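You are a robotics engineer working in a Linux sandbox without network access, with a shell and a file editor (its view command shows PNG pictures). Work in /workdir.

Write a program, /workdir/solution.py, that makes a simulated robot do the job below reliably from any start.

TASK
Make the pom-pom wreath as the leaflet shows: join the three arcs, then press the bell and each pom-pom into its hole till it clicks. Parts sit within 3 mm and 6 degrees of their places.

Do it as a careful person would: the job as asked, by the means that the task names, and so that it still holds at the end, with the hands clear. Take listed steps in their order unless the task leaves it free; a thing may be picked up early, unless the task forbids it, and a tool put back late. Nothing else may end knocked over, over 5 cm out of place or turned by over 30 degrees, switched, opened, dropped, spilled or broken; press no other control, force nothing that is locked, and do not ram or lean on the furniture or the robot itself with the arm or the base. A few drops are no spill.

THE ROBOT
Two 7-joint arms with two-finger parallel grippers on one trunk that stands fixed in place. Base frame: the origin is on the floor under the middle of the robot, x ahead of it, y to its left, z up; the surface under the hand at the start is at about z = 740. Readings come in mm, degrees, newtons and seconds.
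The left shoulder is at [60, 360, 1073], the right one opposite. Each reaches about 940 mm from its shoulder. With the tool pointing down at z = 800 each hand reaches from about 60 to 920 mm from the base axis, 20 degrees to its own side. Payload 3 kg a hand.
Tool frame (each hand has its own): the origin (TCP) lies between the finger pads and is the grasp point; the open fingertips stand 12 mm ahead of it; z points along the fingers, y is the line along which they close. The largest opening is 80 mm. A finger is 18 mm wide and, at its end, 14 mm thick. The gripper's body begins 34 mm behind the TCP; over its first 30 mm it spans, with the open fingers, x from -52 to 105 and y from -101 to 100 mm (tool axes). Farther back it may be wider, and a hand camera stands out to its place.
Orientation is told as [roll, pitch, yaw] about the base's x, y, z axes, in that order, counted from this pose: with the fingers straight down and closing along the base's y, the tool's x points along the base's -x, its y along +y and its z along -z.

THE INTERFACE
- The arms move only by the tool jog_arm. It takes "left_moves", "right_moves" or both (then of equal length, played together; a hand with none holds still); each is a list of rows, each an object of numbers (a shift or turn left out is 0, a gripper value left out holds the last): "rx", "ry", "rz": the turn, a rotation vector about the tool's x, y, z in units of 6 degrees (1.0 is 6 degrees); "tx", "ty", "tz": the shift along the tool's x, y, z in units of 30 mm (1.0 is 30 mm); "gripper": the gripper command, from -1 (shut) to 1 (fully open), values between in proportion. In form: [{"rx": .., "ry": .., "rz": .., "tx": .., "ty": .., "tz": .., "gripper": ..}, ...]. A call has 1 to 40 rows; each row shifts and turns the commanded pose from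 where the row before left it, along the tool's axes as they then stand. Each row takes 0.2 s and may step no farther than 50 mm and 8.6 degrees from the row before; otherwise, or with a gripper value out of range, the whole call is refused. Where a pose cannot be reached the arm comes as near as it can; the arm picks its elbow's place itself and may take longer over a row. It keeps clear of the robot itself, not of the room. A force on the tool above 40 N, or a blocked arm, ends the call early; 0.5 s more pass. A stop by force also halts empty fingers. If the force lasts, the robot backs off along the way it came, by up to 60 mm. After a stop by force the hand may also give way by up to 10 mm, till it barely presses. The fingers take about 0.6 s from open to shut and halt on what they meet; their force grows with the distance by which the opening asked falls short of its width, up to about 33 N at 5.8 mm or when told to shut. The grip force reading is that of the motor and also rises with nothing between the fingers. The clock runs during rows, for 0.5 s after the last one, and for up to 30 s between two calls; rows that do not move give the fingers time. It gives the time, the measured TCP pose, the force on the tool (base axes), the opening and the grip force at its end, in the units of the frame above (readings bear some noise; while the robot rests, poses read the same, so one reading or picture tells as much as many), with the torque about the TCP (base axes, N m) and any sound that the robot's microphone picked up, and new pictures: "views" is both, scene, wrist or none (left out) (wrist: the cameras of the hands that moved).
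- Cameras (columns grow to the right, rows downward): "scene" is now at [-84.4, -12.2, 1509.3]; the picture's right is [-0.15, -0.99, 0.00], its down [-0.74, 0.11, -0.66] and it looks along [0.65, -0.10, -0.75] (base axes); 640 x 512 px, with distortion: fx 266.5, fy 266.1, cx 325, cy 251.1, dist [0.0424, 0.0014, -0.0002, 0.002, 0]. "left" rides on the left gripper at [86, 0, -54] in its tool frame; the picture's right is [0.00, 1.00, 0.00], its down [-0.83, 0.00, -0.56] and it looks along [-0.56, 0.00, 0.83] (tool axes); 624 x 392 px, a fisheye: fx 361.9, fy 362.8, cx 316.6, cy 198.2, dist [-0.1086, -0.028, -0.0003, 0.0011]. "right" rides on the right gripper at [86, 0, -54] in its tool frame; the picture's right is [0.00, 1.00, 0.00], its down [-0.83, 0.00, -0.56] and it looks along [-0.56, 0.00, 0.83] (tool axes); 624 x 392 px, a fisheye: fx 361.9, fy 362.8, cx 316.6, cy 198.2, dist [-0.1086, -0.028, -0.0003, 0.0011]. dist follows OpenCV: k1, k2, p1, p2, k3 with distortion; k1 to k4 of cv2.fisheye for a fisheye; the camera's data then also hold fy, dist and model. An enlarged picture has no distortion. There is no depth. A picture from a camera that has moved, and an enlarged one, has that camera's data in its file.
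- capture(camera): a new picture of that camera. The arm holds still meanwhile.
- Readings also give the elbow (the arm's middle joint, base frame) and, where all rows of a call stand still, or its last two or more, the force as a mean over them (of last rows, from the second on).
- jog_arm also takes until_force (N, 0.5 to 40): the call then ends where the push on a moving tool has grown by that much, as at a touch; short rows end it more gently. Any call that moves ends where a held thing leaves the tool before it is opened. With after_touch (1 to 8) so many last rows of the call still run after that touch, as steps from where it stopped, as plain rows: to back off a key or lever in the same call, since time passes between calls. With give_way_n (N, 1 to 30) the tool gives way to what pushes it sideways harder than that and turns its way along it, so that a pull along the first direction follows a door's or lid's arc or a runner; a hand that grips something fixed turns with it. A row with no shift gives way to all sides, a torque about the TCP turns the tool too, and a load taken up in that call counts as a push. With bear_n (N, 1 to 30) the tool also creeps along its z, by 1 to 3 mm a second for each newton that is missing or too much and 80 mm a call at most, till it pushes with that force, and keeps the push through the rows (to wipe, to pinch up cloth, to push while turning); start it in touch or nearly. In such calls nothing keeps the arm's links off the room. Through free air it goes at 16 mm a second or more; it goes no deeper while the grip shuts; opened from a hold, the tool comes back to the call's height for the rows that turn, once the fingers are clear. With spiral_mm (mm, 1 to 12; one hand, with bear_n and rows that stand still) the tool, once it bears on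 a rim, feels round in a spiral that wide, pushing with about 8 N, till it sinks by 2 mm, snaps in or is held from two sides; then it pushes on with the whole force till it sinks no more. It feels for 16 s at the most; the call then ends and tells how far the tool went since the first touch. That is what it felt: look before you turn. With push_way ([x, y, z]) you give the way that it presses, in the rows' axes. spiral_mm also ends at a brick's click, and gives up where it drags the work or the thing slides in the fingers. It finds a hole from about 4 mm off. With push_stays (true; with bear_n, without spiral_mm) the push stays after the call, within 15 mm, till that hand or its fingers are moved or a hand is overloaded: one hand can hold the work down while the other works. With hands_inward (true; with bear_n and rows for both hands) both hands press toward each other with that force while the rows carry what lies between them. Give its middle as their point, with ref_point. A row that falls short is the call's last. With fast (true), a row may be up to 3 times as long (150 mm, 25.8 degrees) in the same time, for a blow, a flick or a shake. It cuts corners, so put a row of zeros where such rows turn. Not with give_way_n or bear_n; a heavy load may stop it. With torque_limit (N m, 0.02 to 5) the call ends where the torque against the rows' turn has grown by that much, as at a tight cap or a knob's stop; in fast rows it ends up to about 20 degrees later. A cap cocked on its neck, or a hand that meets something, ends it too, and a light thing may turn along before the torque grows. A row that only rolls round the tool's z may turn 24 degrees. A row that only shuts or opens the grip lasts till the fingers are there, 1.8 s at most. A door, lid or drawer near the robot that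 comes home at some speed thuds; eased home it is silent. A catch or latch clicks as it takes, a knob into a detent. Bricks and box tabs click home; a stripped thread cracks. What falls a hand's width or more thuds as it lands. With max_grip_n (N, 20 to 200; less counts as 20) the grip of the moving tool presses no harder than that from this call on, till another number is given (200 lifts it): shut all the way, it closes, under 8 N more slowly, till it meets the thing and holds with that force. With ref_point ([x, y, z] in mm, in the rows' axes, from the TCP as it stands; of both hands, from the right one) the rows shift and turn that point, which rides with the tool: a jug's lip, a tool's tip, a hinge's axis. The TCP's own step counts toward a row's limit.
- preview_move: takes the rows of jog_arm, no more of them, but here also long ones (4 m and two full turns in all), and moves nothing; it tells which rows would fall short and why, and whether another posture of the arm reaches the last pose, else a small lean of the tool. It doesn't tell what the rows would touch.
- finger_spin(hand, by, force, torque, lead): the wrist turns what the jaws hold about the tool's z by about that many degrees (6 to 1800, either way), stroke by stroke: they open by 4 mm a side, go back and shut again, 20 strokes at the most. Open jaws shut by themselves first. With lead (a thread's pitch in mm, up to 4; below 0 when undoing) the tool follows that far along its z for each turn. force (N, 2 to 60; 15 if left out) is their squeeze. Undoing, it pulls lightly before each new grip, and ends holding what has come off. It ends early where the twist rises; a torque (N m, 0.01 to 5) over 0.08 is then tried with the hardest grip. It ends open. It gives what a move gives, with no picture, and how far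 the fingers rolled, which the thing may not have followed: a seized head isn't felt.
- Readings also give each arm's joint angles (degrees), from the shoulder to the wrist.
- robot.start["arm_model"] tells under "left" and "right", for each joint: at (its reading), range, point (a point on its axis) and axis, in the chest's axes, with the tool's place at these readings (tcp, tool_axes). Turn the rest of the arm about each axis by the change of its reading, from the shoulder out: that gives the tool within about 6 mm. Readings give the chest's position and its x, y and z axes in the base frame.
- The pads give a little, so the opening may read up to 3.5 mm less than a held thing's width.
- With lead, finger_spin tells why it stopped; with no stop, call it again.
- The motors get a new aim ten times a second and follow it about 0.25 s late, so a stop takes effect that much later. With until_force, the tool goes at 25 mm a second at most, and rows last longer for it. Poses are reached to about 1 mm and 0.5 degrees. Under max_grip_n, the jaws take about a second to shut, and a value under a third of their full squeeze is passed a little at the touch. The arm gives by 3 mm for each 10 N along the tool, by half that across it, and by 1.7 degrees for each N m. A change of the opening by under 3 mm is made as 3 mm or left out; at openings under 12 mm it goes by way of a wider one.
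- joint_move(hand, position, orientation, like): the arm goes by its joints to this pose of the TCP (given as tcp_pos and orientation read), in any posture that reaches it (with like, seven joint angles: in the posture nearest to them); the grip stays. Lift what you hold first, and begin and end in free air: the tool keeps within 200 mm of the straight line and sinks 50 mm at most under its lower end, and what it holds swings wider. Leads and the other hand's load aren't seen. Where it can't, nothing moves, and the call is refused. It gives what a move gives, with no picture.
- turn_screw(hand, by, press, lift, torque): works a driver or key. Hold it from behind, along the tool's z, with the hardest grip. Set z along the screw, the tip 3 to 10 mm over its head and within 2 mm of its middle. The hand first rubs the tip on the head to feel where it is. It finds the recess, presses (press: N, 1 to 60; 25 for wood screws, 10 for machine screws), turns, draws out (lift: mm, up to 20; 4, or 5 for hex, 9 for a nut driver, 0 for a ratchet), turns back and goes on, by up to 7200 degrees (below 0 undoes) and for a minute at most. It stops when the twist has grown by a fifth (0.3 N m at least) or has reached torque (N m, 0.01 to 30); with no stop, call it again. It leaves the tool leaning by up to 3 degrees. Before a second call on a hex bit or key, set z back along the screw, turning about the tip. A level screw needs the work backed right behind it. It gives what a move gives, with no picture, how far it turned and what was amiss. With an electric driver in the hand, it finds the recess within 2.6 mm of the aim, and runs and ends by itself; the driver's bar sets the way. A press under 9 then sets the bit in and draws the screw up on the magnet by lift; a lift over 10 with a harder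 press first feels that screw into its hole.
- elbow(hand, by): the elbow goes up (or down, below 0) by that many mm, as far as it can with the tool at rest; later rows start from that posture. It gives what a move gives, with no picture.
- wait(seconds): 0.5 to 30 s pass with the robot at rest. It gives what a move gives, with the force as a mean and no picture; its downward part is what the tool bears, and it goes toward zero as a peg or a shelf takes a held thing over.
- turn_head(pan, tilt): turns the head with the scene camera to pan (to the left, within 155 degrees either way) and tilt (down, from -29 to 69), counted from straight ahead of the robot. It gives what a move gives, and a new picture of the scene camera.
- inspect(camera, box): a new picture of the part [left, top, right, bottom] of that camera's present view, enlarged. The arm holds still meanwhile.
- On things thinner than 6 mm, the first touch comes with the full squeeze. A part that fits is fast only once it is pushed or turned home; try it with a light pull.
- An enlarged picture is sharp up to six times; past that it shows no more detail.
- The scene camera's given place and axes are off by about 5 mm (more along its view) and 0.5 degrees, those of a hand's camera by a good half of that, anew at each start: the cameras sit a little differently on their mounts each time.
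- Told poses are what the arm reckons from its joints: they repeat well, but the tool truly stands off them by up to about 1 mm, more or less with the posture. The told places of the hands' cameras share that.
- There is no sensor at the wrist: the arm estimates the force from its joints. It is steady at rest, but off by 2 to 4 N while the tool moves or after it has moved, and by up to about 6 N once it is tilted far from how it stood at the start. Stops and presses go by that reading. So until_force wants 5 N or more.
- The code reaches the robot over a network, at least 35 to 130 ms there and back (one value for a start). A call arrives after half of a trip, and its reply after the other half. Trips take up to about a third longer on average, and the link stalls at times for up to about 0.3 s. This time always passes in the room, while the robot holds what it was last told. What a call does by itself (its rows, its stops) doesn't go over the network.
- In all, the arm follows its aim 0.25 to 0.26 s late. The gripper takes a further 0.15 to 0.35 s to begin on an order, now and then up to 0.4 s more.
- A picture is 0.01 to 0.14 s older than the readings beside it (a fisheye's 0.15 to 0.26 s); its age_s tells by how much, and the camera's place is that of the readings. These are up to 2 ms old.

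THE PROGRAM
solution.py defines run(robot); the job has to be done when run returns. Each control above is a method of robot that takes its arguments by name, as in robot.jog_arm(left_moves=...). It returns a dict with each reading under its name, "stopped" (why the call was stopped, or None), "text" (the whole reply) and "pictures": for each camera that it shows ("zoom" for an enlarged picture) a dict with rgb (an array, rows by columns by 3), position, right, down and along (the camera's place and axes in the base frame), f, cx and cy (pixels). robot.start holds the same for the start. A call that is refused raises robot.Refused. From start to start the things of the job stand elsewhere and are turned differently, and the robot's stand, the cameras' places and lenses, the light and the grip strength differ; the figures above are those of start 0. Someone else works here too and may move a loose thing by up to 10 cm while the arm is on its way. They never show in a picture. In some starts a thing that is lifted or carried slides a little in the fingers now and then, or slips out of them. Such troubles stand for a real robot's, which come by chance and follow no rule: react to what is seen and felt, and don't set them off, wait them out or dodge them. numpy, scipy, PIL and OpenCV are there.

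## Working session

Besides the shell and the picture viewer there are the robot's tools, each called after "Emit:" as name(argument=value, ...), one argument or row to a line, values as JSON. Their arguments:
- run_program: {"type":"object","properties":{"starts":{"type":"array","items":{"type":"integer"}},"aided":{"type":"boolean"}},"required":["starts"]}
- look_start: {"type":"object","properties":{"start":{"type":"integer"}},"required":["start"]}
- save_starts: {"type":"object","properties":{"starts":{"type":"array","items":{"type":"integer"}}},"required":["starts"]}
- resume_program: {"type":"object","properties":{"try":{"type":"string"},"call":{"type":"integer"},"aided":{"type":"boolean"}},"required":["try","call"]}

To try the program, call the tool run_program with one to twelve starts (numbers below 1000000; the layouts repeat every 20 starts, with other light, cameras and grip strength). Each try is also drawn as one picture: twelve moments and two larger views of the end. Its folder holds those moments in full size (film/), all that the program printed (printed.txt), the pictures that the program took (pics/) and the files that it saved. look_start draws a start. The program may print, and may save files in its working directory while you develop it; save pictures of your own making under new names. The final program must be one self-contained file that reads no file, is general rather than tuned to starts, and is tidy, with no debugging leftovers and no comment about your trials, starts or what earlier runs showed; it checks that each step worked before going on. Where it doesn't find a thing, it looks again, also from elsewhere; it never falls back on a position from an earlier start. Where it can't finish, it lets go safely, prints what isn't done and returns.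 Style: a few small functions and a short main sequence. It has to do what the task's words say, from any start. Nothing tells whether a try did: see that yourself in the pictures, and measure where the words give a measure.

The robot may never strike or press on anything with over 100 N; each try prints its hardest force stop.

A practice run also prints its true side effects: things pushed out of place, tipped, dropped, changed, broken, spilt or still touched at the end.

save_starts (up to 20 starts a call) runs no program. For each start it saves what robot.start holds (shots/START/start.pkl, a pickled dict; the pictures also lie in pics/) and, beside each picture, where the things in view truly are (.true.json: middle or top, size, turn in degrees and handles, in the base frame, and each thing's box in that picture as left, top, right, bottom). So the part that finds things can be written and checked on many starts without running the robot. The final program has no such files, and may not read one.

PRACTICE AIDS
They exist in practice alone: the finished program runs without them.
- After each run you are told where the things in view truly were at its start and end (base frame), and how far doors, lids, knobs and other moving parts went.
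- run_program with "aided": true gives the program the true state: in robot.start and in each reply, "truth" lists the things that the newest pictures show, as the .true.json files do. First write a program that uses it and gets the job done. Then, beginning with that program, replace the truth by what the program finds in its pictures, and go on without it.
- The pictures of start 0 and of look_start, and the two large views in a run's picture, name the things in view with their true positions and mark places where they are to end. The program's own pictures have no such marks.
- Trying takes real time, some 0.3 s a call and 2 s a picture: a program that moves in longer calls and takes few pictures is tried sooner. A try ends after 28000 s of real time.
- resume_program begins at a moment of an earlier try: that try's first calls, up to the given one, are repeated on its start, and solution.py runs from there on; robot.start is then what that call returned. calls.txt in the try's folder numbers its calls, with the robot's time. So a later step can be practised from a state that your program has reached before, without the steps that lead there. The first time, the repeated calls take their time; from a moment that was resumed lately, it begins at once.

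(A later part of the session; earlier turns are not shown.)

```bash
cd /workdir && cat s6_skills.py s7_main.py
```

```text
# ---------------------------------------------------------------- moving the hands and the things

SURVEY_POSES = ((450, 420, 0, 15), (700, 420, 0, 8), (700, 110, 0, 8), (450, 110, 0, 15),
                (560, 170, -90, 15), (560, 200, -180, 0))  # x, y, yaw and pitch of the left hand
SURVEY_ORDER = {"left": (0, 1, 2, 3, 4, 5), "right": (3, 2, 1, 0, 4, 5)}
MEETING_POINT, MEETING_LEAN = np.array([520.0, 0.0, 905.0]), 49.5
PRESS_FORCE, ARM_STIFFNESS = 31.0, 3.3
IN_HOLE = (-2.0, SEAT_DEPTH - 3.5)  # how far short of its seat a pressed peg may stand that is in its hole
ON_WOOD = SEAT_DEPTH - 1.8  # and beyond which it surely is not
PROBES = np.vstack([np.zeros((2, 3)), heading(np.array([180, 0, 120, 300, 240, 60]))])
PEG_LEAN = 2 * MEETING_LEAN - 90  # toward the taker's camera, which so sees the tip past the ball


def meeting_axes(hand):
    return tool_axes(-90 * SIDE[hand], -MEETING_LEAN)


def parked(hand):
    return Pose(np.array([470.0, 400.0 * SIDE[hand], 1020.0]), meeting_axes(hand))


def go(rig, scene, hand, goal, opening=None):
    """Travel over the things on the table, with what the hand holds."""
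    points = np.vstack([hand_points(80)] + [rig.load[hand]] * (rig.load[hand] is not None))
    path = route(Room(scene), hand, rig.aim[hand], goal, points)
    rig.move({hand: path}, opening=None if opening is None else {hand: opening})


def park(rig, scene, hand):
    if np.linalg.norm(rig.aim[hand].at - parked(hand).at) > 25:
        go(rig, scene, hand, parked(hand))
    if rig.strayed(hand) > 20:
        rig.unwind(hand)


def travel(rig, scene, hand, goal, opening=None):
    """Like go, once the other hand is out of the way."""
    park(rig, scene, OTHER[hand])
    if rig.strayed(hand) > 75 and rig.load[hand] is None:
        park(rig, scene, hand)
    go(rig, scene, hand, goal, opening)


def survey(rig, scene, sway):
    """Look over the whole table with both hands and map it; sway shifts the viewpoints."""
    views = []
    for step in range(len(SURVEY_POSES)):
        paths = {}
        for hand in HANDS:
            x, y, yaw, pitch = SURVEY_POSES[SURVEY_ORDER[hand][step]]
            paths[hand] = [Pose(np.array([x, y * SIDE[hand], 1040.0]) + sway, tool_axes(yaw * SIDE[hand], pitch))]
        rig.move(paths, opening=dict.fromkeys(HANDS, 0))
        views += rig.look(*HANDS)
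    rig.move({hand: [parked(hand)] for hand in HANDS})
    if scene.fixed is None:
        learn_greys(views)
        calibrate(views)
    map_table(views, scene)


def look_at_ball(rig, scene, ball, hand, pose, opening):
    travel(rig, scene, hand, pose, opening)
    if not observe(ball, *rig.look(hand), scene):
        scene.doubted.append(ball)
        raise Setback(f"the {NAME[ball.kind]} is not where it was seen")


def look_at_arc(rig, scene, arc, hand, pose, opening):
    travel(rig, scene, hand, pose, opening)
    frame, shown = fit_frame(*rig.look(hand), arc.frame, arc.count)
    if len(shown) < 3:
        raise Setback("an arc is not where it was seen")
    arc.set_frame(frame)


def close_in(rig, scene, thing, plans, hands=HANDS):
    """Hover over the best of the plans and look again, till the look bears it out; None if none does."""
    for _ in range(3):
        plan = choose(Room(scene, [thing]), plans(thing), hands)
        if plan is None:
            return None
        first = plan.poses[0]
        if isinstance(thing, Ball):
            look_at_ball(rig, scene, thing, plan.hand, Pose(thing.at, first.axes).backed(80), plan.opening)
        else:
            look_at_arc(rig, scene, thing, plan.hand, first.backed(100), plan.opening)
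        alike = [other for other in plans(thing) if other.poses[0].angle_to(first) < 32]
        if plan := choose(Room(scene, [thing]), alike, [plan.hand]):
            return plan
    return None


def take_hold(rig, plan, thinnest, thickest):
    """Go down to the plan's first pose and shut the fingers on a part of such a width."""
    hand, pose = plan.hand, plan.poses[0]
    rig.move({hand: [pose.backed(36)]}, opening={hand: plan.opening})
    rig.move({hand: [pose]}, step=5, until_force=12)
    came_to = rig.grip(hand, 0)
    if not max(thinnest - 4, 2.5) < came_to < thickest + 2:
        rig.grip(hand, max(plan.opening, came_to + 8))
        raise Setback(f"the fingers shut to {came_to:.0f} mm, not to {thinnest:.0f}")


def grasp(rig, scene, plan, thing, thinnest, thickest):
    """Take hold of a thing and lift it; gives the pose at which it was taken."""
    scene.failed_grips.append(plan.poses[0])
    take_hold(rig, plan, thinnest, thickest)
    hand, pose = plan.hand, rig.pose(plan.hand)
    rig.load[hand] = pose.to_tool(thing.outline() - 20 * UP)
    rig.move({hand: [rig.aim[hand].backed(12), rig.aim[hand].backed(12).shifted(30 * UP)]}, step=10)
    scene.failed_grips.clear()
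    return pose


def let_go(rig, hand, opening):
    rig.grip(hand, opening)
    rig.load[hand] = None
    rig.move({hand: [rig.aim[hand].backed(40)]}, step=14)


def put_down(rig, scene, hand, pose, opening):
    """Lower what the hand holds to that pose, or till it touches, and let go."""
    travel(rig, scene, hand, pose.shifted(28 * UP))
    rig.try_move({hand: [pose]}, step=4, until_force=7)
    let_go(rig, hand, opening)


def lay_ball_aside(rig, scene, ball):
    """Take a ball to a free place and lay it there with its peg level; tells whether there was room to."""
    plan = close_in(rig, scene, ball, ball_grips)
    if plan is None:
        return False
    if not ball.peg_is_sure:  # the ball may stand on it
        ball.peg = -UP
    hand, held = plan.hand, ball.moved_by(plan.poses[0].inverse())
    release = choose(Room(scene, [ball]), ball_releases(held, free_spots(scene, [ball], hand, ball.at, 65)), [hand])
    if release is None:
        raise Setback("there is no room to put a ball down")
    grasp(rig, scene, plan, ball, 2 * ball.radius, 2 * ball.radius + PEG)
    put_down(rig, scene, hand, release.poses[0], max(release.opening, rig.opening(hand) + 12))
    vars(ball).update(vars(held.moved_by(release.poses[0])))
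    return True


def clear_balls(rig, scene, in_the_way):
    """Lay aside those of the balls in the way that can be got at; one may free the next."""
    waiting = [ball for ball in scene.balls if in_the_way(ball) and not scene.is_doubted(ball)]
    for _ in range(2):
        waiting = [ball for ball in waiting if not lay_ball_aside(rig, scene, ball)]


def free_arc(rig, scene, arc, plans):
    """Clear the balls off an arc, and from beside it till the fingers have room; gives the best plan."""
    for gap in (3, 25, 55):
        clear_balls(rig, scene, lambda ball: min(gap_to(arc, at[None]) - r for at, r in ball.spheres()) < gap)
        if plan := choose(Room(scene, [arc]), plans(arc)):
            return plan
    return None


def lift_arc(rig, scene, arc, plans, hands=HANDS):
    """Gives the plan that was followed and the arc's frame in the tool's."""
    plan = close_in(rig, scene, arc, plans, hands)
    if plan is None:
        raise Setback("there is no room to take hold of an arc")
    held = grasp(rig, scene, plan, arc, OUTER - INNER, OUTER - INNER + 1).inverse() @ arc.frame
    held.at[1] = np.copysign(HOLE_CIRCLE, held.at[1])
    return plan, held


def carry_arc(rig, scene, arc, goals):
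    plans = partial(arc_grips, goals=goals)
    if free_arc(rig, scene, arc, plans) is None:
        plans = partial(plans, least_margin=MARGINS[1])
    plan, held = lift_arc(rig, scene, arc, plans)
    put_down(rig, scene, plan.hand, plan.poses[1].shifted(-0.5 * UP), 62)
    arc.set_frame(plan.poses[1] @ held)
    look_at_arc(rig, scene, arc, plan.hand, plan.poses[1].backed(100), 62)


def lay_arc_aside(rig, scene, arc):
    spot = free_spots(scene, [], "left" if arc.point(0)[1] > 0 else "right", arc.point(0), 115)[0]
    carry_arc(rig, scene, arc, [Arc(at_height(spot, ARC_TOP) - 70 * heading(a), a) for a in range(0, 360, 45)])


def clear_arcs(rig, scene, place, but):
    """Move the loose arcs that lie on a place."""
    for arc in [arc for arc in scene.arcs if arc is not but and gap_to(place, arc.outline()) < 12]:
        lay_arc_aside(rig, scene, arc)


def clear_site(rig, scene):
    clear_balls(rig, scene, lambda ball: level_distance(ball.at, scene.site.centre) < RING_ROOM + 10)


# ---------------------------------------------------------------- the ring

def lay_hanger(rig, scene):
    """Step 1: the arc with the loop goes where there is room for the whole ring."""
    if len(scene.arcs) < 3:
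        raise Setback("not all three arcs are in sight")
    hangers = [arc for arc in scene.arcs if arc.has_loop]
    scene.site = choose_site(scene, (hangers or scene.arcs)[0])
    if len(hangers) != 1:
        loops = np.vstack([arc.loop() for arc in scene.arcs])
        clear_balls(rig, scene, lambda ball: level_distance(ball.at, loops).min() < 35)
        raise Setback("it is not clear which arc has the loop")
    hanger = hangers[0]
    clear_site(rig, scene)
    if level_distance(hanger.outline(), scene.site.outline()).max() > 1:
        clear_arcs(rig, scene, scene.site, hanger)
        carry_arc(rig, scene, hanger, [scene.site])
    scene.arcs.remove(hanger)
    scene.ring = scene.site = hanger


def look_at_ring(rig, scene, hand, axes, count):
    """Look down on the ring, fitted as that many arcs; gives the view, its frame and the holes that show."""
    middle = replace(scene.ring, count=count).holes().mean(0)
    travel(rig, scene, hand, Pose(middle + 25 * axes[:, 0], axes).backed(135), 62)
    view, = rig.look(hand)
    return view, *fit_frame(view, scene.ring.frame, count)


def gap_error(view, frame):
    """How much too wide the gap is that two joined arcs leave for the last one."""
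    first, second = (fit_frame(view, Pose(frame.at, frame.axes @ turn(UP * by)), 1)[0] for by in (0, 120))
    socket, tab = HOLE_CIRCLE * heading(np.array([-60, 60]))
    return level_distance(first.to_base(socket), second.to_base(tab)) - level_distance(socket, tab)


def narrow_gap(rig, scene, by):
    """Turn the second arc in the play of its joint, so that the gap narrows by that much."""
    second, joint = Arc(scene.ring.centre, scene.ring.angle + 120), scene.ring.point(60)
    spin = turn(UP * np.degrees(by / (1.5 * HOLE_CIRCLE)))
    if plan := choose(Room(scene, [scene.ring]), arc_grips(second, [second], pitches=(0,))):
        travel(rig, scene, plan.hand, plan.poses[0].backed(60), plan.opening)
        take_hold(rig, plan, OUTER - INNER, OUTER - INNER + 1)
        rig.try_move({plan.hand: [Pose(joint - spin @ joint, spin) @ rig.aim[plan.hand]]}, rest=2)
        let_go(rig, plan.hand, 62)


def ready_joint(rig, scene, hand, axes):
    """See that the ring can take its next arc; gives the frame which that arc is to have."""
    ring = scene.ring
    for tries_left in (3, 2, 1, 0):
        view, frame, shown = look_at_ring(rig, scene, hand, axes, ring.count)
        if len(shown) < 3 * ring.count:
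            raise Setback("the ring is not where it was")
        ring.set_frame(frame)
        error = gap_error(view, frame) if ring.count == 2 else 0
        if abs(error) < 1.5 or not tries_left:
            return Pose(frame.at, frame.axes @ turn(UP * 120 * ring.count))
        narrow_gap(rig, scene, error)


def lower_arc(rig, hand, pose):
    """Lower an arc into its joints; where it catches on one, feel round till it drops in."""
    rig.move({hand: [pose.shifted(15 * UP)]}, step=4)
    for radius in (1.5, 3.0, None):
        rig.try_move({hand: [pose.shifted(-2 * UP)]}, step=2, until_force=7)
        above = rig.pose(hand).at[2] - pose.at[2]
        if above < 2.5:  # stop pushing, or the fingers would drop on the table as they open
            return rig.move({hand: [Pose(at_height(rig.aim[hand].at, pose.at[2] + above), rig.aim[hand].axes)]})
        if radius:
            circle = [pose.shifted((above - 2) * UP + radius * heading(angle)) for angle in range(0, 361, 30)]
            rig.move({hand: circle + [pose.shifted((above - 2) * UP)]})
    raise Setback("the arc caught on the joint")


def join_arc(rig, scene):
    """Steps 2 and 3: an arc's socket is lowered over the ring's tab."""
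    if not scene.arcs:
        raise Setback("no loose arc is in sight")
    ring, place = scene.ring, scene.ring.next_arc()
    arc = min(scene.arcs, key=lambda arc: gap_to(place, arc.outline()))
    clear_site(rig, scene)
    clear_arcs(rig, scene, place, arc)
    plans = partial(arc_grips, goals=[place], senses=(1,), pitches=(0,))
    plan = free_arc(rig, scene, arc, plans)
    if plan is None:
        return lay_arc_aside(rig, scene, arc)
    hand = plan.hand
    goal = ready_joint(rig, scene, hand, plan.poses[1].axes)
    _, held = lift_arc(rig, scene, arc, plans, [hand])
    travel(rig, scene, hand, (goal @ held.inverse()).shifted(25 * UP))
    frame, shown = fit_frame(*rig.look(hand), rig.pose(hand) @ held, 1, tilt_slack=0.5, height_slack=2.0)
    middle = ARC_FRAME_HOLES[:4].mean(0)
    if len(shown) < 2 or abs(frame.to_base(middle) - (rig.pose(hand) @ held).to_base(middle))[2] > 4:
        raise Setback("the arc has slid in the fingers")
    pose = goal @ frame.inverse() @ rig.pose(hand)
    lower_arc(rig, hand, pose)
    let_go(rig, hand, 62)
    _, frame, shown = look_at_ring(rig, scene, hand, pose.axes, ring.count + 1)
    if np.bincount(shown // 4, minlength=ring.count + 1).min() < 3:
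        raise Setback("the arc does not sit in the ring")
    scene.arcs.remove(arc)
    ring.set_frame(frame)
    ring.count += 1


# ---------------------------------------------------------------- the bell and the pom-poms

def pinch_peg(rig, scene, ball):
    """Pick a ball up by its peg, laying it elsewhere first if need be; gives the hand and the ball in its frame."""
    for attempt in range(12):
        if plan := close_in(rig, scene, ball, peg_pinches):
            held = ball.moved_by(grasp(rig, scene, plan, ball, PEG_WIDTH, PEG_WIDTH).inverse())
            scene.balls.remove(ball)
            return plan.hand, replace(held, at=held.at * [1, 0, 1], peg=unit(held.peg * [1, 0, 0.4]))
        worth_a_look = not ball.peg_is_sure and len(close_views(ball)) < 3 and attempt % 4 < 3
        if worth_a_look and (plan := choose(Room(scene), ball_views(ball))):
            look_at_ball(rig, scene, ball, plan.hand, plan.poses[0], plan.opening)
        elif not lay_ball_aside(rig, scene, ball):
            clear_balls(rig, scene, lambda other: other is not ball and level_distance(other.at, ball.at) < 140)
    raise Setback(f"the peg of a {NAME[ball.kind]} cannot be reached")


def hand_over(rig, scene, giver, held):
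    """The other hand takes the ball from behind, along its peg; gives the ball in its tool frame."""
    taker = OTHER[giver]
    axes = meeting_axes(giver) @ turn(Y * elevation(held.peg))
    travel(rig, scene, giver, Pose(MEETING_POINT - axes @ held.at, axes))
    rig.move({taker: [Pose(MEETING_POINT, meeting_axes(taker)).backed(75)]}, opening={taker: 66})
    view, = rig.look(taker)
    ball = held.moved_by(rig.pose(giver))
    pose = Pose(sight_held_ball(view, ball), meeting_axes(taker))
    rig.move({taker: [pose.backed(30), pose]}, step=15)
    if abs(rig.grip(taker, 0) - 2 * ball.radius + 1) > 3:
        rig.grip(taker, 66)
        raise Setback(f"the other hand did not get hold of the {NAME[ball.kind]}")
    rig.load[taker] = lattice(64, *[(-32, 32)] * 3)
    let_go(rig, giver, 26)
    rig.move({giver: [rig.aim[giver].backed(40), parked(giver)]})
    return taker, Ball(ball.kind, 0.5 * UP, turn(Y * PEG_LEAN) @ UP, True)


def seat_pose(scene, hand, held, k, like=None):
    plans = [plan for plan in insertions(held, scene.ring, k) if like is None or plan.poses[0].angle_to(like) < 60]
    plan = choose(Room(scene), plans, [hand])
    if plan is None:
        raise Setback("there is no room over the hole")
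    return plan.poses[0]


def deepened(held, depth):
    """A held ball that lies that much farther out of the hand, on the camera's line of sight to its tip."""
    sight = held.tip - CAMERA_AT
    return replace(held, at=held.at + sight * depth / (sight @ held.peg))


def with_tip_at(held, tip):
    """A held ball whose tip shows at that point: the first millimetre off is a slide, the rest a turn."""
    slide = (tip - held.tip) / max(np.linalg.norm(tip - held.tip), 1)
    held = deepened(replace(held, at=held.at + slide), -slide @ held.peg / 2)
    sight = unit(tip - CAMERA_AT)
    across = np.cross(sight, np.cross(tip - held.at, sight)) / (held.radius + PEG)
    if across @ across > 0.9:
        raise Setback(f"the {NAME[held.kind]} sits askew in the fingers")
    return replace(held, peg=across + sight * np.sqrt(1 - across @ across))


def measure_peg(rig, scene, hand, held, axes):
    """Look at the held ball's peg against the bare table inside the ring; gives the ball as it sits."""
    sight = unit(axes @ (held.tip - CAMERA_AT))
    tip = at_height(scene.ring.centre + 25 * sight, TABLE) + sight * 85 / sight[2]
    travel(rig, scene, hand, Pose(tip - axes @ held.tip, axes))
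    view, = rig.look(hand)
    tip = find_tip(view, held.moved_by(rig.pose(hand)))
    if tip is None:
        raise Setback("the peg does not show")
    return with_tip_at(held, rig.pose(hand).to_tool(tip))


def find_hole(rig, scene, hand, pose, k):
    rig.move({hand: [pose.shifted(65 * UP - 35 * pose.axes[:, 0])]})
    frame, shown = fit_frame(*rig.look(hand), scene.ring.frame, 3, scene.seated())
    if not len(shown) or level_distance(frame.to_base(ARC_FRAME_HOLES[shown]), scene.ring.hole(k)).min() > 15:
        raise Setback("the hole is not where it should be")
    scene.ring.set_frame(frame)
    rig.move({hand: [pose.shifted(30 * UP)]})


def press(rig, hand, seat):
    """Set the peg down lightly and, if it dips in, push till it clicks; gives how far short of its seat it stands."""
    height = 2.5
    for _ in range(6):
        reached = rig.try_move({hand: [seat.shifted(height * UP)]}, step=2, rest=1, until_force=PRESS_FORCE - 6)
        missing = PRESS_FORCE - rig.push(hand)
        if "snap" in rig.sounds or rig.pose(hand).at[2] - seat.at[2] > ON_WOOD or missing < 3 or not reached:
            break
        height -= min(missing / ARM_STIFFNESS, 6)
    short = rig.pose(hand).at[2] - seat.at[2]
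    rig.try_move({hand: [rig.pose(hand)]})
    return short


def insert(rig, hand, seat, held):
    """Try the peg in one place; gives whether it clicked, and how far short of its seat it stands."""
    rig.move({hand: [rig.aim[hand].shifted(5 * UP), seat.shifted((SEAT_DEPTH + 5) * UP)]}, step=15, rest=1)
    rig.aim[hand], rig.sounds, width = rig.pose(hand), "", rig.opening(hand)
    for tries_left in (2, 1, 0):
        short = press(rig, hand, seat)
        if "snap" in rig.sounds or not IN_HOLE[0] < short < IN_HOLE[1]:
            return "snap" in rig.sounds, short
        rig.grip(hand, 2 * held.radius + 6)  # a peg that jams rights itself once it is let go
        if not tries_left or abs(rig.grip(hand, 0) - width) > 2:
            let_go(rig, hand, 2 * held.radius + 10)
            raise Setback(f"the {NAME[held.kind]} did not click")


def seat_ball(rig, scene, hand, held, k):
    """Aim the peg at hole k, feel round about till it goes in, and press till it clicks."""
    seat = seat_pose(scene, hand, held, k)
    for spread in (2.0, 3.4, 1.2):
        held = measure_peg(rig, scene, hand, held, seat.axes)
        find_hole(rig, scene, hand, seat_pose(scene, hand, held, k, seat), k)
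        for tried, probe in enumerate(PROBES):
            seat = seat_pose(scene, hand, held, k, seat)
            clicked, short = insert(rig, hand, seat.shifted(spread * seat.axes @ probe), held)
            if clicked:
                return
            if not IN_HOLE[0] < short < SEAT_DEPTH + 12:
                raise Setback("the peg met neither its hole nor the wood beside it")
            if not tried:  # it stands on the wood, which tells how far it sticks out of the hand
                held = deepened(held, short - SEAT_DEPTH)
        rig.move({hand: [rig.aim[hand].shifted(30 * UP)]}, step=10)
    raise Setback("the peg does not find its hole")


def fit_ball(rig, scene, kind, k):
    """Steps 4 to 7: fetch a ball of that kind and press it into hole k."""
    clear_site(rig, scene)
    balls = [ball for ball in scene.balls if ball.kind == kind]
    if not balls:
        raise Setback(f"no loose {NAME[kind]} is in sight")
    ball = min(balls, key=lambda ball: (choose(Room(scene, [ball]), peg_pinches(ball)) is None, not ball.peg_is_sure))
    hand, held = hand_over(rig, scene, *pinch_peg(rig, scene, ball))
    seat_ball(rig, scene, hand, held, k)
    scene.filled[k] = kind
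    let_go(rig, hand, 2 * held.radius + 10)


# ---------------------------------------------------------------- the job

PATIENCE = 10  # setbacks in a row at one step of the leaflet


def open_holes(scene):
    return [(kind, k) for kind, holes in LEAFLET for k in holes if k not in scene.filled]


def progress(scene):
    return len(scene.filled) + (scene.ring.count if scene.ring else 0)


def assemble(rig, scene):
    """Carry on with the leaflet's steps from wherever the work stands."""
    for arc in filter(Arc.is_perched, scene.arcs):
        lay_arc_aside(rig, scene, arc)
        raise Setback("an arc lay on top of something")
    if scene.ring is None:
        lay_hanger(rig, scene)
    while scene.ring.count < 3:
        join_arc(rig, scene)
    for kind, k in open_holes(scene):
        fit_ball(rig, scene, kind, k)


def stand_clear(rig, scene):
    """Draw the hands back, lay down whatever they still hold, and park them."""
    if scene.fixed is None:
        return
    for hand in HANDS:
        if rig.pose(hand).at[2] < 950:
            rig.try_move({hand: [rig.aim[hand].backed(50)]}, step=15)
        if rig.opening(hand) < 2.5:
            rig.load[hand] = None
    for hand in sorted(HANDS, key=lambda hand: rig.load[hand] is not None):
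        if rig.load[hand] is not None:
            spot = free_spots(scene, [], hand, rig.pose(hand).at, abs(rig.load[hand]).max() + 25)[0]
            put_down(rig, scene, hand, Pose(at_height(spot, TABLE + 14), tool_axes(-45 * SIDE[hand])), 70)
        park(rig, scene, hand)


def report(scene):
    undone = ["the arcs are not all joined"] * (scene.ring is None or scene.ring.count < 3)
    undone += [f"hole {k} lacks its {NAME[kind]}" for kind, k in open_holes(scene)]
    print("Not done: " + "; ".join(undone) + "." if undone else "The wreath is made.")


def run(robot):
    rig, scene, setbacks = Rig(robot), Scene(), []
    while open_holes(scene) and setbacks.count(progress(scene)) < PATIENCE:
        try:
            stand_clear(rig, scene)
            survey(rig, scene, 35 * heading(140.0 * len(setbacks)) * bool(setbacks))
            assemble(rig, scene)
        except (Setback, ValueError) as setback:  # the latter from a fit that has nothing to go on
            print(f"Setback: {setback}.")
            setbacks.append(progress(scene))
    for _ in range(3):
        with suppress(Setback):
            stand_clear(rig, scene)
            break
    report(scene)
```

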